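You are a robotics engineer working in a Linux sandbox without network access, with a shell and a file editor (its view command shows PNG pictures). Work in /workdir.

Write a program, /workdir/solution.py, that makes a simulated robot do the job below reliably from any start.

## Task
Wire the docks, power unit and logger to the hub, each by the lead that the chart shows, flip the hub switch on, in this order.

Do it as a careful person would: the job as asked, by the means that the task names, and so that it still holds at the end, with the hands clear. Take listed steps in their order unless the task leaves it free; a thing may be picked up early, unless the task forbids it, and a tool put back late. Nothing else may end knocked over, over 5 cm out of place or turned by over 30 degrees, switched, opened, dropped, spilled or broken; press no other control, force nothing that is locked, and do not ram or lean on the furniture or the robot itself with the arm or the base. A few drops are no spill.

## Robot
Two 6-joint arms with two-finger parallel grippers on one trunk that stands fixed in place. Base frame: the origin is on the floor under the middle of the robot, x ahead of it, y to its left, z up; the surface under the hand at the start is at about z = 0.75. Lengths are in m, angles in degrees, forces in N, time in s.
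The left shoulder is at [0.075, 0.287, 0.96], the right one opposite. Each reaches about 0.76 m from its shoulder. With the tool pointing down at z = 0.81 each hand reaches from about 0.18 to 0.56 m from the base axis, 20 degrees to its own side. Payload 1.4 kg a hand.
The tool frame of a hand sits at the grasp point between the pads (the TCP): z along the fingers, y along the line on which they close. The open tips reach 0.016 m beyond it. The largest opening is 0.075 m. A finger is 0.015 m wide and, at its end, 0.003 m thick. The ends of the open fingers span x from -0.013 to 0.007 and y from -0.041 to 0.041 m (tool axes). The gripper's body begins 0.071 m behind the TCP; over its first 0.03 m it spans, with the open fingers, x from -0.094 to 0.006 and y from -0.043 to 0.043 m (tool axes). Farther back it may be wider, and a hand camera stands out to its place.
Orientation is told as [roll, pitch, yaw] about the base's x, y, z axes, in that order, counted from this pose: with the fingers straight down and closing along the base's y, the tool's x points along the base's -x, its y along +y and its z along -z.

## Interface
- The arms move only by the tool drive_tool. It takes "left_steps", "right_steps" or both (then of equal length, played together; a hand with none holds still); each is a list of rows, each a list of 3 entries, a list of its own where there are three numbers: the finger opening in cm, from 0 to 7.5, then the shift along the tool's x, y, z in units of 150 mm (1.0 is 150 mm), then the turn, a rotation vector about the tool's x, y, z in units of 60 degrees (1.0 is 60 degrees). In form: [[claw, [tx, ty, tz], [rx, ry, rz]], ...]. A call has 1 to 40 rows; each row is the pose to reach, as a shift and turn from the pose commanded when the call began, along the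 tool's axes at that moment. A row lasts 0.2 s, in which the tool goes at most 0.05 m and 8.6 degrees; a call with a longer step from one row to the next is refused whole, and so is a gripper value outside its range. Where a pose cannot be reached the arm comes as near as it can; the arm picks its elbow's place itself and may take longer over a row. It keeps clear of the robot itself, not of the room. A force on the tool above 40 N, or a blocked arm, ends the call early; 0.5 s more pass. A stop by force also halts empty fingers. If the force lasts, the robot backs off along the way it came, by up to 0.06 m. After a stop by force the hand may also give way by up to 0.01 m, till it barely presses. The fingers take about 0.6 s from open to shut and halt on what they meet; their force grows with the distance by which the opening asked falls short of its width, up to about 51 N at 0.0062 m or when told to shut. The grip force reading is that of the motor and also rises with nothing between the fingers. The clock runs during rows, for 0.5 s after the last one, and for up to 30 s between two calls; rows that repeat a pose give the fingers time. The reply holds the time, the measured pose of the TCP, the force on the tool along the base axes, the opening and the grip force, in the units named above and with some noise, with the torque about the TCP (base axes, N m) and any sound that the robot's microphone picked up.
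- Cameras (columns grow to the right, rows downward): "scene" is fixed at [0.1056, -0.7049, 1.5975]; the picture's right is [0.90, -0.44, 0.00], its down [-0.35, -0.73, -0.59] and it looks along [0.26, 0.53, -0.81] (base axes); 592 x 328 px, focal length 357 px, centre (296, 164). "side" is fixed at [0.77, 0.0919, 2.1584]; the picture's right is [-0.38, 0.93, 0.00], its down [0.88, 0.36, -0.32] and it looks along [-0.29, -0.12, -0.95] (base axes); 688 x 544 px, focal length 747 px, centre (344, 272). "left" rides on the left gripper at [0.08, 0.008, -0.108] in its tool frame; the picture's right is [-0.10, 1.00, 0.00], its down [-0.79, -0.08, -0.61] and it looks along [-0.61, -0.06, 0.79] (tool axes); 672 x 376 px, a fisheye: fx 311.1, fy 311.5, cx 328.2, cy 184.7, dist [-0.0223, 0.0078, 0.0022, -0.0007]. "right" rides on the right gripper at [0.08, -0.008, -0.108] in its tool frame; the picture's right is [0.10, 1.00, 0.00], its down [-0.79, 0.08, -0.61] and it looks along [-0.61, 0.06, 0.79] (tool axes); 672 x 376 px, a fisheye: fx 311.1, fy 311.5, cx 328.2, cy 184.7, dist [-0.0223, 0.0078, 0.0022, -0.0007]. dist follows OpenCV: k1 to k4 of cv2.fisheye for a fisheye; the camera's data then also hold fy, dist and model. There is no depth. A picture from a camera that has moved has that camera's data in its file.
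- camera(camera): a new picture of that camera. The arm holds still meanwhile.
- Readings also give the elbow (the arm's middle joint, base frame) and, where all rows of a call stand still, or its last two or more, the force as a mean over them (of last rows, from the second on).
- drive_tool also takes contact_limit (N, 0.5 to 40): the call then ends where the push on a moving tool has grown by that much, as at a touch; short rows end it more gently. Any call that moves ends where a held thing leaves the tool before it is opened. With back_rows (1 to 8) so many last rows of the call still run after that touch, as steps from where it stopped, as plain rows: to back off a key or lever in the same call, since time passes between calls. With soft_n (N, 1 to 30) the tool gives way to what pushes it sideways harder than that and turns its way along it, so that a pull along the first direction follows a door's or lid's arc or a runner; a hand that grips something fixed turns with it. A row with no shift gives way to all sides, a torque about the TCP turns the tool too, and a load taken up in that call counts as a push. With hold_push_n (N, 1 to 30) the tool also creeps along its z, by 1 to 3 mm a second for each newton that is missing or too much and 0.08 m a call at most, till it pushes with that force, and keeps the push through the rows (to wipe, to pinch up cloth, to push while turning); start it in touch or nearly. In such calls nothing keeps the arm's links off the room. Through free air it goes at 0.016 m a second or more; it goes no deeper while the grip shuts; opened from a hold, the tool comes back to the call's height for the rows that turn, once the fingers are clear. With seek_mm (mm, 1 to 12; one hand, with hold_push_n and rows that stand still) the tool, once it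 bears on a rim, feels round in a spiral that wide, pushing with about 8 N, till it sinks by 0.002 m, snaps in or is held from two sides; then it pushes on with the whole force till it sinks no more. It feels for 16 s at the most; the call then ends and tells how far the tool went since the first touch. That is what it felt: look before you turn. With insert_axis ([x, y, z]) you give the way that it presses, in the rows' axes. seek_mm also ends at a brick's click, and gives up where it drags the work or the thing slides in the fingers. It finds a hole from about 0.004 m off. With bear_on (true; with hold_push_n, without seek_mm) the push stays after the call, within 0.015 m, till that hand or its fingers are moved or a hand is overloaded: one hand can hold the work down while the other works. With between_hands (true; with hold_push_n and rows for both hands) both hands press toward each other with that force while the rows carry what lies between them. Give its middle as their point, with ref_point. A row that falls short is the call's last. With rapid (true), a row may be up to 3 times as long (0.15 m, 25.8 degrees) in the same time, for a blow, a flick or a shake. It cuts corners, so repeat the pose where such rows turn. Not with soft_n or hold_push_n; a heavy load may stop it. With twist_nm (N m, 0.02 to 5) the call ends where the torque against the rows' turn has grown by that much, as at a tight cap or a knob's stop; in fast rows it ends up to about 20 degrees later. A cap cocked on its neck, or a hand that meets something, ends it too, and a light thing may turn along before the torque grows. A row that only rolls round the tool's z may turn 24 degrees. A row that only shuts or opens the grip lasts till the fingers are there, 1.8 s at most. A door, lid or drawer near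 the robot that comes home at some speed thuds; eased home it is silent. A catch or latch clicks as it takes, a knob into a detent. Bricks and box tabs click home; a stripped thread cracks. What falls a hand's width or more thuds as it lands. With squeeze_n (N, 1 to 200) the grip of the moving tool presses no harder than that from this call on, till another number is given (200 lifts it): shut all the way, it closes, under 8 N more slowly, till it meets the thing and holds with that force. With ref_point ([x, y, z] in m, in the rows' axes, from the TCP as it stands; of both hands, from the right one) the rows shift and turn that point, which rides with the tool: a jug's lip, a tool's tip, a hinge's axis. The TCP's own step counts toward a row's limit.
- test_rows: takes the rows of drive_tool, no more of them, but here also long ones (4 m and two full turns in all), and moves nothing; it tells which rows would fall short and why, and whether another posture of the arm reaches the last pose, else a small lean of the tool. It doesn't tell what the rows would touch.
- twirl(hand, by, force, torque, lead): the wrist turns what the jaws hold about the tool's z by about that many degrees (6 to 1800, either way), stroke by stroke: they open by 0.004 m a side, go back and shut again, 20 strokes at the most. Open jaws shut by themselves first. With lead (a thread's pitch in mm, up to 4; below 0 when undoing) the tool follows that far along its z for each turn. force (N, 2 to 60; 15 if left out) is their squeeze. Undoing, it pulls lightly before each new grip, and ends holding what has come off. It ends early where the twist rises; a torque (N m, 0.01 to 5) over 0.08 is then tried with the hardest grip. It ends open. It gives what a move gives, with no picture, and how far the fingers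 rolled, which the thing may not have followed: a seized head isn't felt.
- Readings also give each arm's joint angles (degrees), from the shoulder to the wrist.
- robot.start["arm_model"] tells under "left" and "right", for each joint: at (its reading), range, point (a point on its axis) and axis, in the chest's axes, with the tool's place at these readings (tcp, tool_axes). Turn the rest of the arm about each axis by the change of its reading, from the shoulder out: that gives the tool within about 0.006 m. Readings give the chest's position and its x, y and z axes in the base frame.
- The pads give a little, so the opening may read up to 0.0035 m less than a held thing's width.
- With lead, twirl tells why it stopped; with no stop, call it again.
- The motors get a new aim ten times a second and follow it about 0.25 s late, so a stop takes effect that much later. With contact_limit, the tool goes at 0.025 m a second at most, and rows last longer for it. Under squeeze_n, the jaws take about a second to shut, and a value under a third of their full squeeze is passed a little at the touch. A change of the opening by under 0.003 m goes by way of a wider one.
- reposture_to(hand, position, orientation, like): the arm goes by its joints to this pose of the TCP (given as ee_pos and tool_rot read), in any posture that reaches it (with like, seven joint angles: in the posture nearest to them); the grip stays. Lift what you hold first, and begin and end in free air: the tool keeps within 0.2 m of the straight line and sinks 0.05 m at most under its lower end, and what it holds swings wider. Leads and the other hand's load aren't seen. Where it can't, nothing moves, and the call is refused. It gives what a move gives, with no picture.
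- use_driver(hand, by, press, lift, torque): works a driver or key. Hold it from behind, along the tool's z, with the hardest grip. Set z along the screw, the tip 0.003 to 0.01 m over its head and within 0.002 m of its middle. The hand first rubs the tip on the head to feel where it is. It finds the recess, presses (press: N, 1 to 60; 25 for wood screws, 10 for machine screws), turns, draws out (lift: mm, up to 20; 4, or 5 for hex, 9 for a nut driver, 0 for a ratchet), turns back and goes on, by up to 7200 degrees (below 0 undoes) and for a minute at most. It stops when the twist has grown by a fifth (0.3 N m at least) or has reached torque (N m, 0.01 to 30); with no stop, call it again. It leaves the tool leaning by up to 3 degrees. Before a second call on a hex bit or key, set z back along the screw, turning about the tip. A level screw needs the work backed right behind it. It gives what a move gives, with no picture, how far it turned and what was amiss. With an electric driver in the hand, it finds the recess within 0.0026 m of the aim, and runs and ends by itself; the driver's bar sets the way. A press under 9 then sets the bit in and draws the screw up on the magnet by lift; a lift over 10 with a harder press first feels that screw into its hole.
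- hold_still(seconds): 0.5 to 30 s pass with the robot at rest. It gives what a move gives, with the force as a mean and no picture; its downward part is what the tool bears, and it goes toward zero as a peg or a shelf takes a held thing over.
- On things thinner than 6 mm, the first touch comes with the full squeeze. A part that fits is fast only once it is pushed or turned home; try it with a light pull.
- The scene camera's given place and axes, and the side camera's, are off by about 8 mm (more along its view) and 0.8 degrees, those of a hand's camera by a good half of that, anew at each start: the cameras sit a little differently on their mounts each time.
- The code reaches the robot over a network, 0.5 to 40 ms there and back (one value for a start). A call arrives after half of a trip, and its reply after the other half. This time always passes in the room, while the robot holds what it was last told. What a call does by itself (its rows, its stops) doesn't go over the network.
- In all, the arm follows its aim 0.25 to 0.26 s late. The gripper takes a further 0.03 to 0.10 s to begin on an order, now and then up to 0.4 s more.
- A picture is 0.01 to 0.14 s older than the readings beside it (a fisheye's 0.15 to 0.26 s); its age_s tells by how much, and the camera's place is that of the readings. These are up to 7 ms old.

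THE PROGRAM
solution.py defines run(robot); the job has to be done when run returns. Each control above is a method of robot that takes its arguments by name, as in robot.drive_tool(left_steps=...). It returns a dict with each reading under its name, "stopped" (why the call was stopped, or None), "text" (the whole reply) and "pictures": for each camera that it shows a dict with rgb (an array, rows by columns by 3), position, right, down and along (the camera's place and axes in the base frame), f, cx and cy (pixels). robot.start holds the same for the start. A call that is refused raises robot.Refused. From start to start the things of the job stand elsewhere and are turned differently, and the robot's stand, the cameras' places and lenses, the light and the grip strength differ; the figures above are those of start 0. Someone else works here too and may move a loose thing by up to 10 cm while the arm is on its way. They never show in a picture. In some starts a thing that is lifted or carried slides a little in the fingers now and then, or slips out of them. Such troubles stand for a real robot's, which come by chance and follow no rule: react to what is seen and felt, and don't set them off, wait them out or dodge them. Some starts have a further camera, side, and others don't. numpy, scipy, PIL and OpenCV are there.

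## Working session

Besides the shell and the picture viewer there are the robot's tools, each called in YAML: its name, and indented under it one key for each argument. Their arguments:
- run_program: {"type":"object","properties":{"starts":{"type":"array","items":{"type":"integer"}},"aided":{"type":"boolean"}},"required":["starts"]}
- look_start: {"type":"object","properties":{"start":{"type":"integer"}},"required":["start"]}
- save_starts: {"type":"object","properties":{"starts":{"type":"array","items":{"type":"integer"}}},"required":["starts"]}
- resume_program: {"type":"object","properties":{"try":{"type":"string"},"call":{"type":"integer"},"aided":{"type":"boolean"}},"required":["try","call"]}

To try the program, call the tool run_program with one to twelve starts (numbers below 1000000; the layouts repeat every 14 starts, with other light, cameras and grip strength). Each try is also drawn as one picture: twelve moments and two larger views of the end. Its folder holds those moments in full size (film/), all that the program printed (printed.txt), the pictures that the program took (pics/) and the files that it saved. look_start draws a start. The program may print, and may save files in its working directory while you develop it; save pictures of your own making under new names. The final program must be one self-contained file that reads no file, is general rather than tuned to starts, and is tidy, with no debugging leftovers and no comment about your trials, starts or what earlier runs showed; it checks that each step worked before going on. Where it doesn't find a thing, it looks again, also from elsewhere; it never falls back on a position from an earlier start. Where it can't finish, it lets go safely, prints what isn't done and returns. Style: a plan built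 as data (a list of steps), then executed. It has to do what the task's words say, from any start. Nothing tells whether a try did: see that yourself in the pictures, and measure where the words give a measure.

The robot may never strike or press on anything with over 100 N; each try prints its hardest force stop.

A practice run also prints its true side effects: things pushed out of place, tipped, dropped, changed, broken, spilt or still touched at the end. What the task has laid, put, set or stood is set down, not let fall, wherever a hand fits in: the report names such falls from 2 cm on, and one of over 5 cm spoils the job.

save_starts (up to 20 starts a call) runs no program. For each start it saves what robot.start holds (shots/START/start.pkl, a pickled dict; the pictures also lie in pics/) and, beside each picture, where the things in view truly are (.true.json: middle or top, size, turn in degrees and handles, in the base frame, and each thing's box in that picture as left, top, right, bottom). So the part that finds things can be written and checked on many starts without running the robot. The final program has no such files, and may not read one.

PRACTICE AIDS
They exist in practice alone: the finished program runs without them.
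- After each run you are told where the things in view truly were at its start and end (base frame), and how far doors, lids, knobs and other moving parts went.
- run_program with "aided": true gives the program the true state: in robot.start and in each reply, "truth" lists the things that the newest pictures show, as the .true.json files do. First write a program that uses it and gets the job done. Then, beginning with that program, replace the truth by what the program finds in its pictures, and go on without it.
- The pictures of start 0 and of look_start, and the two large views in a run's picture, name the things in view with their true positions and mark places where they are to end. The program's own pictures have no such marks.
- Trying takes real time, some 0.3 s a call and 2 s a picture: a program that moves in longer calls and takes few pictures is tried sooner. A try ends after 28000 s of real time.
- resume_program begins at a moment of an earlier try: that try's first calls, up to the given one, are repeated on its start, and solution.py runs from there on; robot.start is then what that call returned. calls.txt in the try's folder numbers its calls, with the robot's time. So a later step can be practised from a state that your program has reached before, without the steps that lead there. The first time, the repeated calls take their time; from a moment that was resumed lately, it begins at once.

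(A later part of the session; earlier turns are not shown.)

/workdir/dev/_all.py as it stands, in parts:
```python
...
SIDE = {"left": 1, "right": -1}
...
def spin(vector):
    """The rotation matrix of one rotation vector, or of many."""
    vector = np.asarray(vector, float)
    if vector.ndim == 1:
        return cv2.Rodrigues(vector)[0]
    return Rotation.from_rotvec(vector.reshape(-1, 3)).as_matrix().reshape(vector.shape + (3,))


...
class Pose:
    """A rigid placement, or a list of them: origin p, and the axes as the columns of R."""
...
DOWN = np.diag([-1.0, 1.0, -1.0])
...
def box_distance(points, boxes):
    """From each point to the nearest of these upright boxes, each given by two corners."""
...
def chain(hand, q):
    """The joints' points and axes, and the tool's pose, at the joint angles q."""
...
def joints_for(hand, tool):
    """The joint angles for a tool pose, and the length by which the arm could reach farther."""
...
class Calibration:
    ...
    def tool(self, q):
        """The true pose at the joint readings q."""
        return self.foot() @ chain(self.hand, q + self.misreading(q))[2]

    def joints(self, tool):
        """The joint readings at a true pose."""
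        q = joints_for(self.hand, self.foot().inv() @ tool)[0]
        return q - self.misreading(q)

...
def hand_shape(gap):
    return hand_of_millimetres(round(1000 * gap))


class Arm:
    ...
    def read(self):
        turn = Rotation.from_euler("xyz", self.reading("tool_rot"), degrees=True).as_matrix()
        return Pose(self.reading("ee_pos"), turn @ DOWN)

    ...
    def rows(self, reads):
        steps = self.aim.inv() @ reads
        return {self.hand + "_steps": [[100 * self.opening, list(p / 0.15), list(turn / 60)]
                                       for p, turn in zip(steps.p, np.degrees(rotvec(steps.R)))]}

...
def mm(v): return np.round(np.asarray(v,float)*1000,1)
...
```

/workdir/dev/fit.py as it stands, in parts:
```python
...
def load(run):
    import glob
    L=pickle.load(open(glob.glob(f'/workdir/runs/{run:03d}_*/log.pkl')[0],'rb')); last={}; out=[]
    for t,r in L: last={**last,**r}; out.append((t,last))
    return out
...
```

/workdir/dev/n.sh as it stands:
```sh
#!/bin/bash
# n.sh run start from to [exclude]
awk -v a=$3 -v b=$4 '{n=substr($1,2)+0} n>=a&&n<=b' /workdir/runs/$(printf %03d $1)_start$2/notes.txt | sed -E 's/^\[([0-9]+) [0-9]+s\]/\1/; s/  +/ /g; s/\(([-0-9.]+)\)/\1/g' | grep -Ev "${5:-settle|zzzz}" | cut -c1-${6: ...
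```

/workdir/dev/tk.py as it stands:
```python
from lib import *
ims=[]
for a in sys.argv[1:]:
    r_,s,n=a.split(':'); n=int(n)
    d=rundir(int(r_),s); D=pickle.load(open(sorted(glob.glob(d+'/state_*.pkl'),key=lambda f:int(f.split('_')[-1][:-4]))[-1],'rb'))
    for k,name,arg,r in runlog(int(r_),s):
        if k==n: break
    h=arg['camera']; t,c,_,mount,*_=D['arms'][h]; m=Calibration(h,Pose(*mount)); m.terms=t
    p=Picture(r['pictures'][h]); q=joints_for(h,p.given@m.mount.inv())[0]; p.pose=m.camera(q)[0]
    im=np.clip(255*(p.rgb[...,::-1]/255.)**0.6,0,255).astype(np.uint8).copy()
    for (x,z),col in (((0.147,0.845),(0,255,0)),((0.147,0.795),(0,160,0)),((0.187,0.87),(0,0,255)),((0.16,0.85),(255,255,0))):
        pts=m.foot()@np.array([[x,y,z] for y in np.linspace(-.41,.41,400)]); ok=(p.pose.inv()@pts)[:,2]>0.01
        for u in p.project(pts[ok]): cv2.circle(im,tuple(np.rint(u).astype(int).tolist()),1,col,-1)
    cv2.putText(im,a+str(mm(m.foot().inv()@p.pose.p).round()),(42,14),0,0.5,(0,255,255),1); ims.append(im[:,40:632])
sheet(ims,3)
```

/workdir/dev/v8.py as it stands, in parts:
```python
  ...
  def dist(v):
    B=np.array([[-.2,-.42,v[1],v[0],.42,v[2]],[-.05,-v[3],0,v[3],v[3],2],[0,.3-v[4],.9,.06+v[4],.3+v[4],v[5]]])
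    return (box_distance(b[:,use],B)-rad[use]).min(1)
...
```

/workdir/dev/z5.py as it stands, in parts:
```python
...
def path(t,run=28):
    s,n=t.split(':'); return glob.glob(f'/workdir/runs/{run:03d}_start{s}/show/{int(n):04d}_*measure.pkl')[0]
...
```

View /workdir/view/a.png

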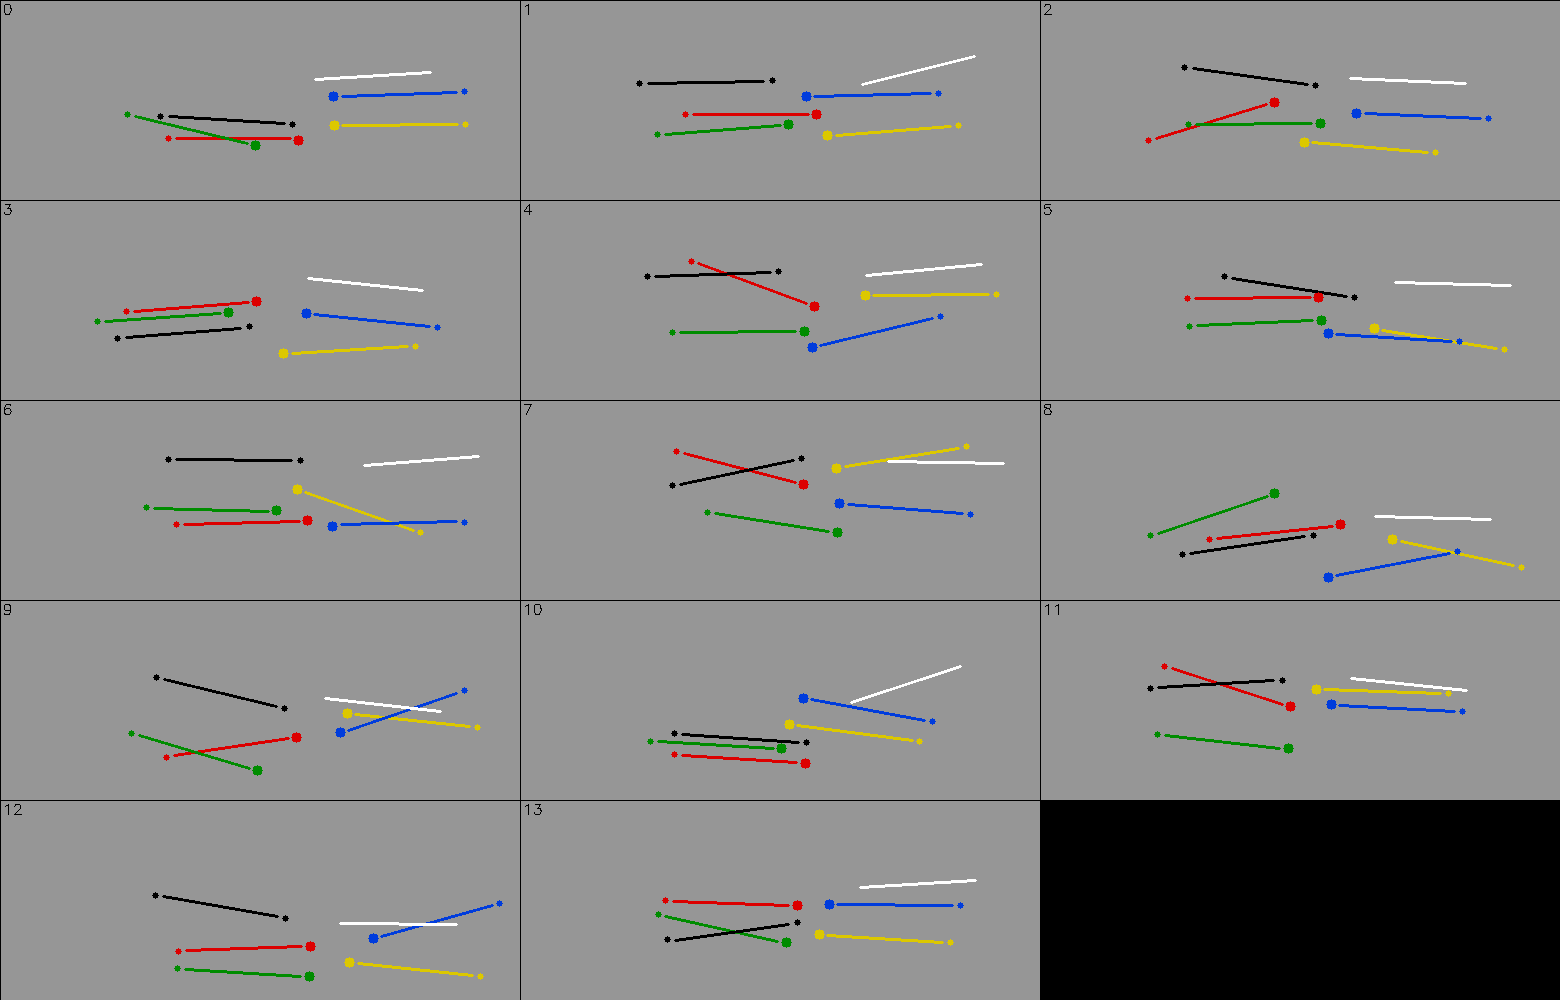

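```bash
cd /workdir/dev; python3 tk.py 33:23:521 33:23:238 33:23:241 33:23:244 33:23:302 33:23:307; cat sm.py | head -50; python3 sm.py 33 x; python3 sm.py 31 x
```

```text
import sys,glob,re,collections
for d in sorted(glob.glob(f'/workdir/runs/{int(sys.argv[1]):03d}_start*')):
    if len(sys.argv)>3 and d.split('start')[-1] not in sys.argv[3:]: continue
    print(d.split('/')[-1]); out=[];cur=None
    for l in open(d+'/notes.txt'):
        m=re.match(r'\[(\d+) (\d+)s\] (.*)',l)
        if not m: continue
        n,t,x=m.groups()
        if x.startswith('-----'): w=x.split(); cur=[' '.join([w[1]]+w[3:-1])+('*' if w[-1]=='True' else '')+f'@{n}']; out.append(cur)
        elif x.startswith('===== 7'): cur=[f'switch@{n}']; out.append(cur)
        elif cur is None: continue
        elif x.startswith('search'): cur.append('s')
        elif x.startswith('inspect'): cur.append('i')
        elif x.startswith('gap'): cur.append('G')
        elif x.startswith('taken'): cur.append('H')
        elif x.startswith('press'): cur.append('p')
        elif x.startswith('wiggle'): cur.append('w')
        elif x.startswith('home'): cur.append('h')
        elif x.startswith('rocked'): cur.append('R')
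        elif x.startswith('lay out'): cur.append('O')
        elif x.startswith('lay down'): cur.append('D')
        elif x.startswith('unplug'): cur.append('U')
        elif x.startswith('knob'): cur.append('k')
        elif x.startswith('slid '): cur.append('S')
        elif x.startswith('seated?'): cur.append('?')
        elif x.startswith('no plan'): cur.append('N')
        elif x.startswith('STUCK'): cur.append(' STUCK ')
        elif 'heard' in x:
            h=x.split('heard:')[1].strip()
            cur.append('!' if 'snap' in h and 'pop' not in h else f'<{h[:22]} {n}>')
        elif x.startswith('TROUBLE'):
            k=[v for key,v in (('not fit','gap'),('no longer','moved'),('not found','lost'),('no hand can take','notake'),('no free way','noway'),('cannot go','obstr'),('no room','noroom'),('turned in','turned'),('did not go','miss'),('left the tool','slip'),('blocked','blocked'),('force','FORCE'),('view','view')) if key in x]
            cur.append(f'[{k[0] if k else x[8:40]} {n}]')
        elif x.startswith('FAILED'): cur.append(' FAILED')
        elif 'robot:' in x and ('leant' in x or 'struck' in x or 'bump' in x): cur.append(f'<LEAN {n}>')
    for c in out:
        s=''.join(c[1:])
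        if (len(sys.argv)>2 and sys.argv[2]=='a') or not re.fullmatch(r's+i{1,2}GH{0,2}ph*w?h*!h?',s): print('  ',c[0],s[:300])
033_start22
   yellow 2@63 siGHphwhphwh!h
   red 1@445 siiiisissisisisisisi[lost 525]siiiGHp!h
   blue 4@703 sisisisiisissssi[lost 767]sissisisissssi[lost 818] STUCK 
   blue 4*@819 siGOHph!h
   black POWER@1014 siisiG[noroom 1067]Hp!h
   white DATA@1135 siiGHpwpw!h
   switch@1347 kSk
033_start23
   green 3@228 siiiisississsisis[lost 295]siiGHHp!h
   green green dock@394 siG[gap 414]siGHHp!h
   red 1@514 ssssiisssiiiisis[lost 594]sssiiiissiiissssi[lost 658] STUCK 
   red 1*@659 sssiiiiiissisisiissi[lost 745]sssiiiiiisssiisssii[lost 835] STUCK 
   red 1*@836 siiissiiiissssssi[lost 905]ssiiisississsiis[lost 976] STUCK 
   red 1*@977 siiiissiiississsiisi[lost 1057]sssiiiiiissiissss[lost 1131] STUCK 
   red 1*@1132 sssiiiiiN[notake 1160]siiisssssiiiissis[lost 1238] STUCK 
   red 1*@1239 siiiisisisssiiiisssi[lost 1323]ssiiisiiiisssiiiisssi[lost 1415] STUCK  FAILED
   blue 4@1417 siGphwhp!h
   blue blue dock@1499 siN[notake 1509] STUCK 
   blue blue dock*@1510 UG<pop 1530>O<pop 1533>p!h????????UGUGUGUGUG
   blue blue dock@1740 siG[gap 1780]HHpw!h
   switch@2216 kSk
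033_start24
   yellow 2@63 siG[obstr 96]Hph!h
   blue blue dock@649 siiGHHpwp!h
   white DATA@962 sssiGOHpwpwphwhhphwhphhh!h
   white logger@1175 siGHHphhwhh!R
   switch@1299 kSkSk
033_start25
   yellow 2@63 siiGHpwph!h
   yellow yellow dock@161 siGHHHp!h
   black POWER@743 siiiiisiiiiGOp!h
   white DATA@921 siGOHHp!h
   white DATA@1028 siGHpwpwh!h
   switch@1125 kSk
033_start26
   green 3@225 si[moved 244]si[obstr 263]si[noway 283]si[obstr 298]sisisissssiss[lost 354] STUCK 
   green 3*@355 siiisssssissis[lost 413]ssiiisisissiisss[lost 486] STUCK 
   green 3*@487 siiissii[obstr 527]sii[noway 546]siii[noway 576]si[moved 594]siii[FORCE 621] STUCK 
   green 3*@622 sii[obstr 647]si[obstr 668]si[obstr 683]sssisiisissss[lost 731]si[obstr 746] STUCK 
   green 3*@747 sssi[obstr 771]si[noway 789]si[noway 811]siGOHHphw!h
   green green dock@932 siiiGHHphwhphw!h
   red 1@1080 siiisiisisisisisissi[lost 1154]siGHph!h
   red red dock@1238 siiG[turned 1278]HHph!h
   blue 4@1368 siGphwhhphwh!h
   blue blue dock@1458 siG[gap 1504]HHpwpwp!h
   black POWER@1654 siisiiGOHph!h
   black POWER@1757 siiG[gap 1790]siGHp!h
   white DATA@1879 siiGOHpwpwpwpwpw[miss 2087]pwpw[turned 2143][gap 2165]HHpw!h
   white logger@2255 sisiiissiisiiissii[lost 2331] STUCK 
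   white logger*@2332 UG<pop 2352>Opwph!h
   white logger@2409 siiGHHpwpwh!h
   switch@2538 k[the switch was not seen 2547]kSk[the switch was not seen 2582]k
033_start27
   green 3@224 siiisisisisiisissis[lost 299]si[moved 309]siGHphhwhhph!h
   green green dock@417 siGH<pop 460>ph!h???????UG
   red 1@640 siGphhwhhphwh!h
   red red dock@736 siiiisisiisisiss[lost 822] STUCK 
   red red dock*@823 UG<pop 843>Oph!h
   black POWER@1112 siG[turned 1154][noroom 1164]ph!h
   switch@1484 kSk
031_start16
   green green dock@290 siGHpwph!h
   red red dock@478 siGHHpwph!h
   blue 4@600 siGpwpwph!h
   blue blue dock@701 siiG[noroom 739]HHpwh!h
   black power unit@925 siiisiiisiisiiisiiiisiiiiisi[lost 1055] STUCK 
   black power unit*@1060 UG<pop 1076>Oph!h
   black power unit@1117 siiisiiiiisiiiisiisiiGHp!h
   white DATA@1287 siisiGHpwphhhwhhhpwphhwhhphhhwhh[miss 1513]phwphhhwhhphhwhpwhhhphhwhh[miss 1673]pwphhwhhphhhwhhphwhhphhhwhh[miss 1833]HHph!h
   switch@2035 kSk
031_start17
   yellow 2@63 siisiisiiiissiiissiisis[lost 142]siiiisisiiiissiississ[lost 216] STUCK 
   yellow 2*@221 siisiiGOHpwpwpwh!h
   green 3@423 si[moved 436]siGHph!h
   red red dock@698 siiiisisssisis[lost 764] STUCK 
   red red dock*@769 UG<pop 787>Op!h
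   blue blue dock@996 siiiGHHpwpwpwpwpwh!h
   black power unit@1301 ssiissiGHHp!h
   switch@1625 kSk
031_start18
   red red dock@409 siiiiisiiisiiiiissiiiiss[lost 531] STUCK 
   red red dock*@536 UG<pop 552>Oph!h
   blue blue dock@771 siiGHHpwpwpwpwpw[miss 971]pwpwpwpwpwh!h
   black POWER@1160 siiisisiisiiiisiisiiiii[lost 1271] STUCK 
   black POWER*@1276 UG<pop 1294>Oph!h
   black POWER@1331 siiiiisiGHph!h
   white DATA@1439 siGOHHpwpwph!h
   white DATA@1593 siGHpwpwpwpwphh!h
   switch@1742 kSk
031_start19
   yellow yellow dock@138 siGHHHpwph!h
   green green dock@347 siG[noroom 383]HHph!h
   blue blue dock@711 siiG[gap 763]HHphhhhwh!h
   white DATA@990 siiGH[turned 1065][gap 1088]HH[turned 1162][gap 1183]DsiGOHHph!h
   switch@1409 k[FORCE 1433]<pop 1439>k[the switch was not seen 1442]k[the switch was not seen 1449]k[the switch was not seen 1456]k[the switch was not seen 1463]k[the switch was not seen 1470] FAILED??????????????????UGUG
   blue blue dock@1615 sssiiiisisiii<pop 1672>ss[lost 1676] STUCK ????????????????UG
   green green dock*@1790 U<pop 1802>GO<pop 1811>[turned 1829][noroom 1842]NDsiG[gap 1883]siG[gap 1916]siG[gap 1943]sssiissiisisss[lost 2006]sissiissiiiiisiisiiiss[lost 2097] STUCK ??????????????UGUGUGUGUGUG
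   green 3*@2336 ssssiiiisiisssisii[lost 2422]sisssiiiississiisi[lost 2499] STUCK 
   green 3*@2504 siGOHph!h
   green 3@2579 siiississisii[lost 2652] STUCK 
   green 3*@2657 UG<pop 2677>Opw[FORCE 2709]p!h<pop 2742>????????????????UG[gap 2852]
   green 3@2856 siiiiisiiiii[moved 2909]siiiisiiiisiG[turned 3000]NDsisisiissssss[lost 3081]sisiisssssss[lost 3140] STUCK 
   green 3*@3145 siGOHHph!h
031_start20
   green 3@266 siGphhhhwhhhhphhhhwhhh!h
   green green dock@379 siG[gap 408]siGHph!h
   black POWER@835 siiiiGph!h
   white DATA@970 siGHHpwph!h
   white logger@1096 siisiisiisisiisiGHHphhhwhhhphhhwhhhphhhwhhphhhwhhhphhhw[miss 1430]HHpwhpwphhwhhh[turned 1598]phhhhwhhhphhhwhphhwphhwhhhphhwhh[miss 1770][gap 1795]DsiiGHph!h
   switch@1901 kSk
031_start21
   green 3@245 sisiiGph!h
   blue 4@571 siGphhhhwhhhhphhh!h
   blue blue dock@671 sssiG[gap 726]HHp!h
   black POWER@822 siiGOND<thud, thud 871>siiiiisiiiisiiiisiiiiisiiiisiiiiisiiisisiG[gap 1031]siG[gap 1061]siG[gap 1089]siisiisiisiiiisiiiisiiiiiisiiisisii[lost 1217] STUCK 
   black POWER*@1222 siiiiisiisiiiisiiisiiiisiiiisiiiissiiii[lost 1377]siisiiiisisisiiiisiiisiisiiisi[lost 1500] STUCK 
   black POWER*@1505 siisiiiisisiiiiisiiiisiiiiiisiiiisisiiii[lost 1663]siisiisisiiisiiiiissiiisiiisii[lost 1788] STUCK 
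   black POWER*@1793 siiiiisiisiiisiiiiisiisiiisiisiiiiiisiiii[lost 1956]siiisisi[moved 1994]siisiisisisiisiiiisiiiiiisiiii[moved 2112]siiiisiiiisisiisiisiisiiisiisiii[lost 2241] STUCK 
   black POWER*@2246 siisisiiisisiisiiisssii[lost 2333]siiiisiiiisiisiisii[moved 2420]sisiissiisiiiiisisiiiiisiiiis[lost 2538] STUCK 
   black POWER*@2543 siiisisiiiisiiiisiiG[gap 2642]siiisiisisiisiiiisiissiiiisiiii[lost 2772]siisiissisisiiiiiisiiiiiisiiiis[lost 2880] STUCK 
   black POWER*@2885 siiiiiisiisiisiiisiisiisissii[lost 3018]siiisiiiiisiiiiiisiisiiiisiiisiiisiiisii[lost 3169] STUCK 
   black POWER*@3174 siiisiiiisiiisiiiisiissiiiisisii[lost 3308]siisiisiiisiiiisiisiiiisiiisisi[lost 3436] STUCK 
   black POWER*@3441 siiiisiisiisiiisiisisiiiisi[noway 3561]siiiisii[moved 3603]siiiiiisiiiiiisiiiiiisiiisiisiiiisiiiisiisi[lost 3767]siiiiisiiiisiii[moved 3838]sisiiisiiiiiisiiiisiisiiisiisiiiiisiiii[lost 4008] STUCK 
   black POWER*@4013 siisiiisiiiiisiisiiiisiiiisiisiiiisii[lost 4146]siiiisi[moved 4179]siiisiiiiisiisiiisiiiiiisiisiiiissii[lost 4348] STUCK 
   black POWER*@4353 siisiiisiisiiiiisiisiiissisii[moved 4491]siisiisiisiissiiiisiiisiiis[lost 4621]sisiisiisiiiiiisiiiissiiiiiisiiiiiisiii[lost 4775] STUCK 
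   black POWER*@4780 siiisiisiiiiisii[moved 4849]siisiiiiissiiiiisiiiiiisiiiisiisis[lost 4992]sisiiiiissiiiiiisiiisiiiisiisiisii[lost 5137] STUCK 
   black POWER*@5142 sisiiiiiisiisiiisiiisiiiisiiisiiiisiiii[lost 5313]sisiisiiisiiiisiiiisiiiissiiisiiii[lost 5472] STUCK 
   black POWER*@5477 siiiisiisiisiisiisiiiisiiiiiissiiii[lost 5630]siiiisiiiisiiisiisiisiiiisiN[notake 5746] STUCK  FAILED
   white DATA@5754 siiGHHphhhhwhhhh<pop 5886>pwhhhhphhhhwhhhhphhhhwhh!h????????????UGUGUGUGUG
   white logger@6185 ssiGHHpwpwpwpwph!h
   switch@6390 kSk
```

View /workdir/view/a.png

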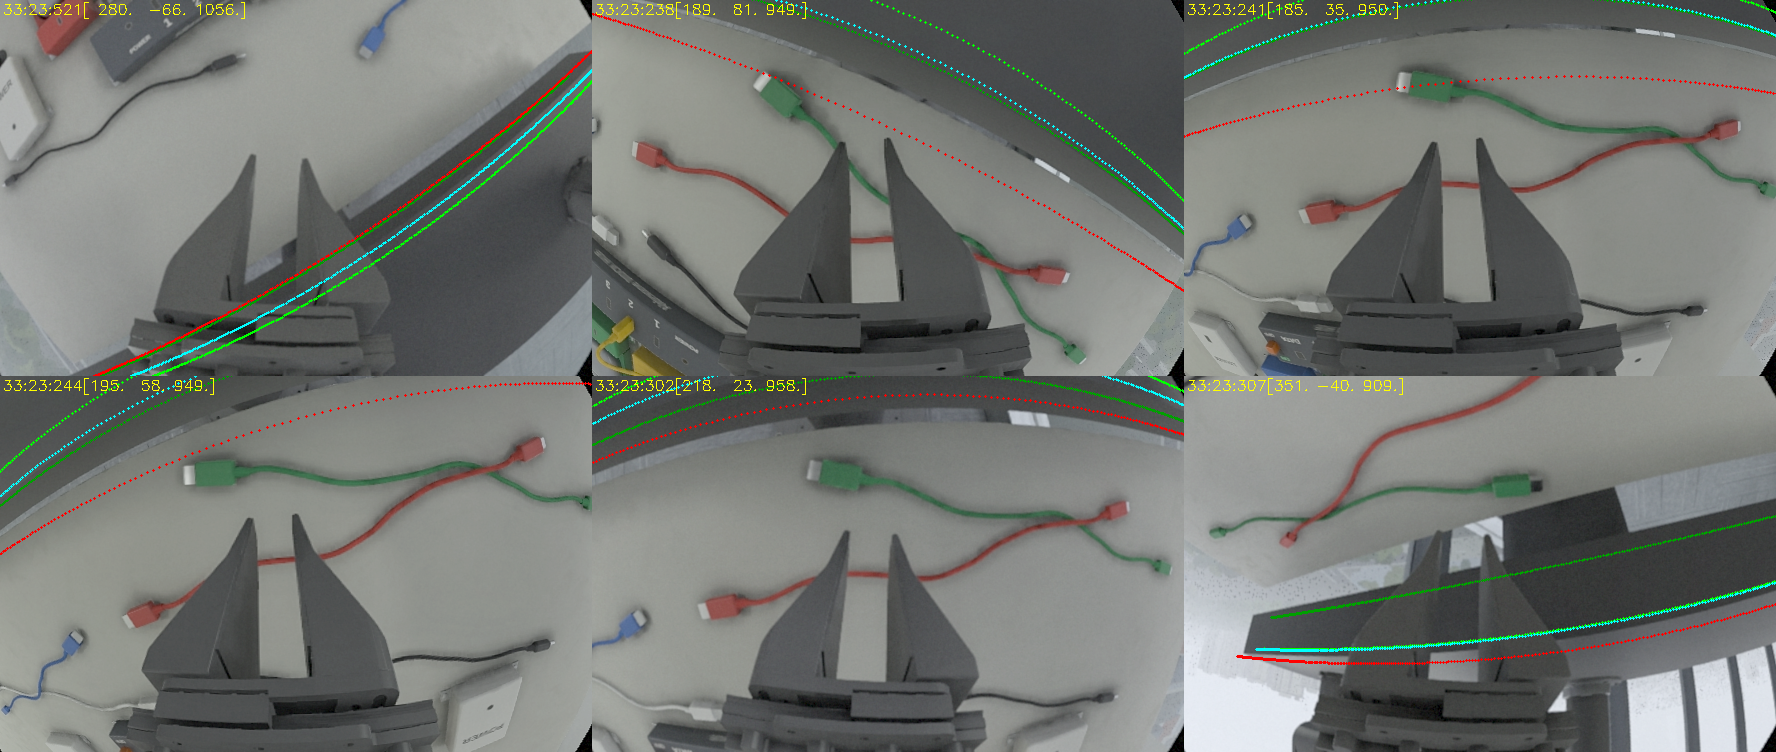

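```bash
cd /workdir/dev; ./n.sh 33 26 225 300 'settle|way out' 230; echo; ./n.sh 33 26 590 625 'settle|way out' 230; echo;  ./n.sh 33 26 780 850 'settle|way out' 230
```

```text
225 ===== 2 wire green
225 ----- green USB-A 3 False
227 right travel [ -86.7 -185.1 249.4] 2 1.2 [0. 0.] 0.0
229 left travel [-129.4 32.9 167.2] 10 0.6 [0. 0.] 0.0
232 search green [-160. 0. 0.] (62, 0.82) [(58, [-212.0, 20.0, 8.0]), (20, [-193.0, 340.0, 5.0])]
232 left travel [-195. 43.6 80.8] 10 1.0 [0. 0.] 0.0
237 inspect USB-A [-212.7 15.5 4.7] yaw 175.9 dip -0.6 roll -1.3 [174, 161] [[0.69, 0.52], [0.73, 0.5]] (65, 0.87)
237 plan right 0 16.4 start 11.4 seat 5.0 twist 0 68 5 0
239 left travel [-121.8 472.9 252.6] 88 1.8 [0. 0.] 0.0
241 right travel [-189. 47. 68.5] 18 6.6 [0. 4.4] 4.4
244 pregrasp [-212.7 15.5 4.5] yaw 175.9 dip -0.2 roll -1.1 [0. 0.] grip slant 64.0 [ 2.4 0. -16.3] 41.4 roll 0.0
244 TROUBLE the green plug is no longer where it was
247 right travel [ -86.9 -185.2 249.7] 29 2.0 [0.3 0. ] 0.3
249 left travel [-184.7 24.1 170.6] 15 2.0 [0. 0.] 0.0
252 search green [-213.6 3. 0. ] (45, 0.85) [(63, [-212.0, 17.0, 5.0]), (17, [-192.0, 339.0, 5.0])]
252 left travel [-180.2 15. 78. ] 22 1.3 [0. 0.] 0.0
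257 inspect USB-A [-212.1 17.4 6.3] yaw 178.8 dip -3.2 roll -1.1 [194, 187] [[0.69, 0.56], [0.75, 0.52]] (0, 0.0)
257 plan left 1 15.0 start 5.2 seat 3.1 twist 0 112 9 1 ('left', (-70, 3, -1.0), (45, 3, -27.0), 0.1, 3.2, 1.3)
257 left travel [-197. 34.2 74.2] 0 0.4 [0. 0.] 0.0
260 pregrasp [-212.3 16.6 5.3] yaw 177.0 dip -1.0 roll -1.1 [0.77 0.5 ] grip slant 70.0 [ 0. 0. -1.] 27.0 roll -13.0
263 test: left hand would fall short: row 2 (row 2: the arm would meet the robot's body; short by 0.004 m and 1.0 degrees; another posture of the arm reaches the last pos
263 TROUBLE the left arm cannot go there: the arm would meet the robot's body
266 left travel [-165.4 45.3 164.1] 13 3.4 [2. 0.] 2.0
269 search green [-212.4 5. 0. ] (50, 0.85) [(61, [-210.0, 17.0, 5.0]), (21, [-192.0, 342.0, 4.0]), (-25, [-208.0, 68.0, 4.0])]
269 left travel [-186.2 43.6 77.9] 44 1.4 [0. 0.] 0.0
274 inspect USB-A [-213.2 17.1 5.9] yaw 175.2 dip 1.3 roll -1.6 [179, 170] [[0.69, 0.49], [0.76, 0.5]] (0, 0.0)
274 plan right 0 18.6 start 13.6 seat 5.0 twist 0 68 7 0
276 left travel [-122. 472.5 252.8] 69 1.8 [0. 0.] 0.0
280 right travel [-209.7 54.4 69.5] 19 18.2 [ 0. 10.] 10.0
281 test: right hand would fall short: row 13, 14, 15, 16, 17 (row 13: the arm would meet the robot's body; short by 0.013 m and 1.0 degrees; no clear posture reaches the
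281 right travel [-209.7 54.4 69.5] 55 27.3 [ 0. 14.2] 14.8
282 test: right hand would fall short: row 12, 13, 14, 15, 16 (row 12: the arm would meet the robot's body; short by 0.018 m and 7.0 degrees; no clear posture reaches the
282 right travel [-209.7 54.4 69.5] 30 35.5 [ 0. 18.7] 18.7
283 test: right hand would fall short: row 10, 11, 12, 13, 14, 15, 16 (row 10: the arm would meet the robot's body; short by 0.013 m and 5.0 degrees; no clear posture rea
283 TROUBLE the right arm has no free way
284 right travel [ -86.9 -185.2 249.7] 0 0.0 [0. 0.] 0.0
286 left travel [-180.8 14.4 174.9] 48 2.0 [0. 0.] 0.0
289 search green [-214.2 4.6 0. ] (45, 0.83) [(53, [-212.0, 19.0, 11.0]), (19, [-192.0, 340.0, 4.0])]
289 left travel [-175.2 -15.7 83.4] 5 1.4 [0. 0.] 0.0
294 inspect USB-A [-212.3 17.2 5.2] yaw 177.5 dip -1.1 roll -1.2 [188, 178] [[0.7, 0.56], [0.76, 0.52]] (0, 0.0)
294 plan left 1 17.5 start 6.4 seat 4.4 twist 0 68 6 1 ('left', (-90, 3, -7.0), (35, 2, -27.0), 0.4, 2.6, 1.7)
294 left travel [-201. 14.5 78. ] 3 0.7 [0. 0.2] 0.2
297 pregrasp [-211.9 17.3 5. ] yaw 177.1 dip -1.1 roll -2.3 [0.8 0.45] grip slant 90.0 [ 0. 0. -7.] 31.7 roll -11.0
298 test: left hand would fall short: row 3, 4, 5, 6, 7, 8, 9, 10 (row 3: the arm would meet the robot's body; short by 0.004 m and 0.0 degrees; no clear posture reaches 
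298 TROUBLE the left arm cannot go there: the arm would meet the robot's body

591 right travel [-179. 38.1 68.3] 20 4.5 [0. 1.7] 1.7
594 pregrasp [-213.4 16.6 4.8] yaw 176.5 dip -0.5 roll -0.7 [0. 0.] grip slant 73.0 [ 3.7 0. -15.1] 42.4 roll 1.0
594 TROUBLE the green plug is no longer where it was
597 right travel [ -86.8 -185.3 250.8] 15 3.5 [1.3 0. ] 1.3
599 left travel [-192.1 30.7 170.6] 88 1.9 [0. 0.] 0.0
602 search green [-213.8 4.9 0. ] (37, 0.79) [(65, [-212.0, 18.0, 4.0]), (13, [-192.0, 322.0, 13.0])]
602 left travel [-185.8 23.6 78.8] 1 0.3 [0. 0.] 0.0
605 inspect USB-A [-211.6 17.2 4.4] yaw 176.1 dip -0.8 roll 0.3 [101, 99] [[0.86, 0.6]] (30, 0.68)
607 left travel [-176.4 39.6 70.7] 2 0.2 [0. 0.] 0.0
610 inspect USB-A [-211.1 17.2 4.8] yaw 176.6 dip -0.7 roll -1.0 [140, 127] [[0.81, 0.52]] (29, 0.72)
612 left travel [-176.9 26.9 78. ] 85 2.2 [0. 0.] 0.2
617 inspect USB-A [-211.2 16.6 6.6] yaw 176.6 dip -2.2 roll -1.7 [249, 233] [[0.8, 0.53], [0.72, 0.49]] (0, 0.0)
617 plan left 1 20.2 start 8.9 seat 2.8 twist 0 112 21 1 ('left', (-52, 3, -1.0), (45, 3, -25.0), 2.8, 2.8, 0.9)
619 left travel [-198. 49.8 64.3] 49 1.4 [0. 0.2] 0.2
621 robot: stopped in row 11 (left hand): the force on the tool passed its limit at 40 N (the readings are from after the stop) (hand on the robot's body); the commanded pose is now the measured one
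621 TROUBLE stopped in row 11 (left hand): the force on the tool passed its limit at 40 N (the readings are from after the stop) (hand on the robot's body); the commanded pose is now the measured one
622 STUCK the green plug did not get into the socket 3
622 ----- green USB-A 3 True
622 left travel [-146.1 14.9 173.9] 27 1.4 [0.2 0. ] 0.2
625 search green [-160. 0. 0.] (69, 0.84) [(58, [-211.0, 20.0, 4.0]), (20, [-191.0, 342.0, 4.0])]
625 left travel [-171.7 21.7 79. ] 46 2.5 [0. 0.] 0.3

782 inspect USB-A [-212.8 15.9 5.5] yaw 175.9 dip 1.6 roll -1.3 [189, 180] [[0.64, 0.55], [0.72, 0.49]] (0, 0.0)
782 plan right 0 22.1 start 17.0 seat 5.1 twist 0 68 13 0
782 left travel [-120.8 471.5 251.8] 37 2.1 [0. 0.] 0.0
786 right travel [-226.8 50.3 69.5] 33 35.9 [ 0. 14.] 14.2
787 test: right hand would fall short: row 13, 14, 15, 16, 17, 18, 19 (row 13: the arm would meet the robot's body; short by 0.011 m and 4.0 degrees; no clear posture rea
787 right travel [-226.8 50.3 69.5] 24 37.3 [ 0. 14.2] 16.0
788 test: right hand would fall short: row 16, 17, 18, 19, 20 (row 16: the arm would meet the robot's body; short by 0.028 m and 2.0 degrees; no clear posture reaches the
788 right travel [-226.8 50.3 69.5] 23 45.1 [ 0. 17.5] 19.8
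789 test: right hand would fall short: row 13, 14, 15, 16, 17, 18, 19 (row 13: the arm would meet the robot's body; short by 0.004 m and 1.0 degrees; no clear posture rea
789 TROUBLE the right arm has no free way
790 right travel [ -86.8 -185.2 250.8] 0 0.0 [0. 0.] 0.0
792 left travel [-178.2 32.2 166.8] 30 2.0 [0. 0.] 0.0
795 search green [-213.7 3.4 0. ] (56, 0.82) [(70, [-212.0, 19.0, 5.0]), (18, [-192.0, 339.0, 5.0]), (-8, [-212.0, 44.0, 4.0]), (-9, [-208.0, 66.0, 8.0])]
795 left travel [-120.8 471.5 251.8] 74 2.0 [0. 0.] 0.0
797 right travel [-157.4 55.4 71.3] 23 1.6 [0. 0.1] 0.1
802 inspect USB-A [-211.9 18. 5. ] yaw 176.7 dip -0.3 roll 0.9 [215, 196] [[0.71, 0.53], [0.76, 0.64]] (0, 0.0)
802 plan left 1 24.2 start 15.0 seat 2.8 twist 0 114 49 1 ('left', (-70, 3, 1.0), (45, 3, -25.0), 0.1, 3.4, 0.9)
804 right travel [ -86.8 -185.2 250.8] 30 1.4 [0. 0.] 0.0
808 left travel [-211.6 30. 73.8] 9 10.7 [0. 5.7] 5.7
809 test: left hand would fall short: row 15, 16, 17, 18 (row 15: the arm would meet the robot's body; short by 0.011 m and 2.0 degrees; no clear posture reaches the last
809 left travel [-211.6 30. 73.8] 31 20.2 [ 0. 11.7] 11.7
810 test: left hand would fall short: row 15, 16, 17, 18 (row 15: the arm would meet the robot's body; short by 0.013 m and 3.0 degrees; no clear posture reaches the last
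810 left travel [-211.6 30. 73.8] 98 28.5 [ 0. 17.7] 17.7
811 test: left hand would fall short: row 19, 20, 21 (row 19: the arm would meet the robot's body; short by 0.006 m and 4.0 degrees; no clear posture reaches the last pos
811 TROUBLE the left arm has no free way
812 left travel [-191.1 53. 168.5] 70 1.8 [0. 0.] 0.0
815 search green [-212.6 5.5 0. ] (38, 0.76) [(67, [-212.0, 18.0, 9.0]), (20, [-192.0, 341.0, 4.0]), (-22, [-208.0, 69.0, 4.0])]
815 left travel [-176.6 26.1 80.8] 44 2.0 [0. 0.] 0.1
820 inspect USB-A [-211.5 17.6 7.8] yaw 176.5 dip -1.8 roll 4.5 [188, 179] [[0.66, 0.59], [0.77, 0.48]] (0, 0.0)
820 plan left 2 21.0 start 5.9 seat 2.7 twist 0 62 42 2 ('left', (58, 1, -19.0), (-90, 2, 3.0), 2.1, 2.0, 1.0) ('right', (-90, 2, 3.0), (45, 2, -23.0), 0.2, 2.5, 0.6)
822 left travel [-184. 50.2 67.9] 97 2.4 [0. 0.] 0.1
827 pregrasp [-211.9 17.4 5.7] yaw 176.9 dip -1.7 roll -0.8 [0.69 0.52] grip slant 65.0 [ 3.9 -0.3 -17.7] 42.5 roll 4.0
837 at grasp [ 1.6 -1.4 1.3]mm [-0.8 -0.3 0.2]deg
838 gap 14.6
840 lay out [-194.1 299.5 0. ] [-140. 177.9 0. ] -2.0 [-0.43 -0.91 0.01]
840 left travel [-160.8 144.6 314. ] 36 2.2 [0.1 0.4] 0.4
844 plan left 2 19.6 start 0.6 seat 5.1 twist 0 79 56 3 ('left', (0, 0, -13.0), (-115, 2, 3.0), 1.8, 2.4, 1.4) ('right', (-115, 2, 3.0), (45, 3, -21.0), 0.2, 3.6, 0.6)
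844 left travel [-88.9 -39.8 111.3] 75 2.2 [0.3 0.1] 0.3
846 right travel [ -73. -110.3 133.5] 1 0.9 [0. 0.] 0.0
850 measure left 14.6 [ 6.6 -0.1 5.2] [ 0.3 -3.5 0.8] slant 55.0 [212, 208] [[0.65, 0.57], [0.43, 0.64]] [(41, 0.72), (44, 0.85)]
850 handover [ inf inf inf inf inf inf inf inf inf inf inf inf 17.6 16.5 15.1 14.8 14.9 15.2] 17
```

```bash
cd /workdir/dev; cat > tb.py <<'E'
from lib import *
out=[]
for d in sorted(glob.glob('/workdir/runs/0[23]*_start*')):
    if not os.path.exists(d+'/log.pkl') or not os.path.exists(d+'/notes.txt') or "robot's body" not in open(d+'/notes.txt').read(): continue
    aim={}; last=None
    with open(d+'/log.pkl','rb') as f:
        while True:
            try: n,name,a,r=pickle.load(f)
            except EOFError: break
            rd=lambda h:Pose(r[h+'_ee_pos'],Rotation.from_euler('xyz',r[h+'_tool_rot'],degrees=True).as_matrix()@DOWN)
            if name in('test_rows','drive_tool'):
                h='left' if 'left_steps' in a else 'right'; rows=a[h+'_steps']
                if h not in aim:
                    if name=='drive_tool': aim[h]=rd(h)
                    continue
                P=aim[h]@Pose(np.array([x[1] for x in rows])*.15,spin(np.radians(np.array([x[2] for x in rows])*60)))
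                if name=='test_rows':
                    m=re.search(r"\(row (\d+): ([^;]*)",r['text'])
                    if m and 'body' in m[2]:
                        k=int(m[1])-1; out.append((d[-11:],n,h,'fail',np.array(P.p[k]),np.array(P.R[k]),rows[k][0]/100))
                else:
                    if r['stopped'] and 'body' in r['text']: q=rd(h); out.append((d[-11:],n,h,'hit',np.array(q.p),np.array(q.R),rows[0][0]/100))
                    elif not r['stopped']:
                        for k in range(len(P)):
                            if P.p[k,0]<0.27 and P.p[k,2]<0.95: out.append((d[-11:],n,h,'ok',np.array(P.p[k]),np.array(P.R[k]),rows[k][0]/100))
                    aim[h]=rd(h) if r['stopped'] else P[-1]
pickle.dump(out,open('tb.pkl','wb')); import collections; print(collections.Counter(o[3] for o in out))
E
time python3 tb.py
cat > tb2.py <<'E'
from lib import *
out=pickle.load(open('tb.pkl','rb'))
def parts(h,P,gap):
    q=joints_for(h,P)[0]; joints,axes,tool=chain(h,q); hand=hand_shape(max(gap,0.012)).balls
    motor=joints[4]+0.055*SIDE[h]*axes[4]
    links=[motor]+[joints[a]+s*(joints[a+1]-joints[a]) for a,s in ((3,0),(2,.75),(2,.5),(2,.25))]
    return np.concatenate([tool@hand[:,:3],links]),np.r_[hand[:,3],[0.045]*5]
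for lo in (0.795,0.77):
    S=np.array([[-0.2,-0.41,lo,0.147,0.41,0.845]]); res={'ok':[], 'fail':[], 'hit':[]}
    for d,n,h,kind,p,R,gap in out:
        m,r=parts(h,Pose(p,R),gap); dist=box_distance(m,S)-r; res[kind].append(dist)
        if kind!='ok' and lo==0.77: print(d,n,h,kind,dist.argmin(),mm(dist.min()),mm(m[dist.argmin()]),np.argsort(dist)[1],mm(np.sort(dist)[1]))
    print(lo,'ok min per ball',mm(np.min(res['ok'],0)))
E
python3 tb2.py | tail -70
```

```text
Counter({'ok': 4696, 'fail': 45, 'hit': 1})
0.795 ok min per ball [ 10.2   7.9   3.8  10.   16.3  16.2   9.4   5.8  11.6   9.3  25.3  43.3  54.8  22.3  35.2  99.3 137.6 162.9 162.4]
/028_start2 1819 right fail 13 3.8 [178.8 129.5 844.7] 12 54.9
/028_start2 1823 right fail 13 4.7 [179.7 197.6 846. ] 12 55.6
/028_start2 1824 right fail 13 5.5 [180.5 132.5 806.8] 12 39.7
/028_start2 1831 right fail 13 12.4 [176.2 177.5 873. ] 12 74.3
/028_start2 1832 right fail 13 -1.3 [173.7  17.5 826.6] 12 39.5
/028_start2 1836 right fail 13 -5.6 [169.4 152.9 788.9] 12 33.5
/028_start2 1837 right fail 13 4.8 [179.8 176.3 832. ] 12 44.8
/028_start2 1838 right fail 13 -0.4 [174.6 172.2 843.6] 12 49.1
/028_start2 1842 right fail 13 -3.0 [172.  163.9 841. ] 12 47.0
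/028_start2 1967 left fail 0 8.3 [168.3 266.7 832.1] 1 17.5
/028_start2 1986 left fail 5 -1.2 [152.4 345.  855.5] 6 14.6
/028_start2 2202 left fail 5 1.1 [153.4  13.1 857.5] 6 20.2
/028_start6 1266 right fail 13 -19.9 [152.6 -17.4 850.9] 12 42.6
/028_start6 1330 right fail 13 -18.7 [114.2 -64.3 854.3] 12 15.4
030_start11 3024 right fail 0 22.7 [ 182.7 -161.8  816.3] 5 23.9
030_start11 3025 right fail 5 23.6 [ 183.6 -182.8  814.9] 0 28.1
030_start11 3026 right fail 0 21.3 [ 181.3 -162.7  816.4] 5 22.5
030_start11 3294 right fail 0 19.7 [ 179.7 -230.3  831.9] 5 22.1
030_start11 3295 right fail 0 19.7 [ 179.7 -230.3  831.9] 5 22.1
030_start11 3296 right fail 0 19.7 [ 179.7 -230.3  831.9] 5 22.1
/030_start9 358 left fail 3 12.7 [192.7  95.6 837.1] 2 16.3
033_start24 96 left fail 9 15.4 [167.3 -56.  888.9] 4 46.8
033_start26 263 left fail 7 3.2 [ 178.2 -110.4  833.9] 6 6.6
033_start26 281 right fail 1 2.2 [167.5 -52.  855.9] 0 5.8
033_start26 282 right fail 1 -3.2 [164.8 -55.6 845.8] 2 -1.2
033_start26 283 right fail 2 13.8 [188.8 -77.9 846. ] 1 15.4
033_start26 298 left fail 7 6.4 [ 181.  -134.6  850.4] 6 12.5
033_start26 527 left fail 7 12.6 [ 184.6 -149.5  860.2] 6 13.0
033_start26 544 right fail 0 8.8 [ 118.9 -123.3  866.8] 5 14.2
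033_start26 545 right fail 4 10.6 [172.7  -6.  880.3] 2 11.0
033_start26 546 right fail 1 5.7 [167.6 -38.6 862. ] 2 8.8
033_start26 574 right fail 0 10.0 [ 170. -143.  841.] 1 11.8
033_start26 575 right fail 0 8.8 [ 168.8 -145.4  842.6] 1 12.2
033_start26 576 right fail 1 4.7 [ 165.7 -135.5  862.6] 0 6.3
033_start26 621 left hit 5 20.4 [174.4 -69.9 864.1] 6 35.8
033_start26 647 left fail 2 5.6 [180.6 251.8 835.3] 1 9.7
033_start26 668 left fail 2 9.9 [184.9 270.3 817.3] 1 11.7
033_start26 683 left fail 2 12.1 [184.4 252.1 859.4] 1 14.4
033_start26 746 left fail 7 8.1 [183.1 212.5 835.9] 9 10.8
033_start26 771 left fail 7 4.3 [179.3 -89.5 827.7] 6 7.2
033_start26 787 right fail 2 -0.3 [166.3 -82.9 864.9] 1 3.2
033_start26 788 right fail 0 -10.7 [ 135.2 -103.3  847.3] 1 -0.7
033_start26 789 right fail 0 11.5 [110.4 -63.1 869.5] 5 15.1
033_start26 809 left fail 6 3.8 [171.8 -96.6 846.4] 7 8.5
033_start26 810 left fail 6 3.8 [171.8 -96.6 846.4] 7 8.5
033_start26 811 left fail 7 13.5 [ 178.6 -103.5  871.9] 6 13.6
0.77 ok min per ball [ 10.2   7.9   3.8  10.   16.3  12.2   9.4   5.8  11.6   9.3  25.3  43.3  54.8  22.3  35.2  99.3 137.6 162.9 162.4]
real	0m4.808s
user	0m2.432s
sys	0m2.439s
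```

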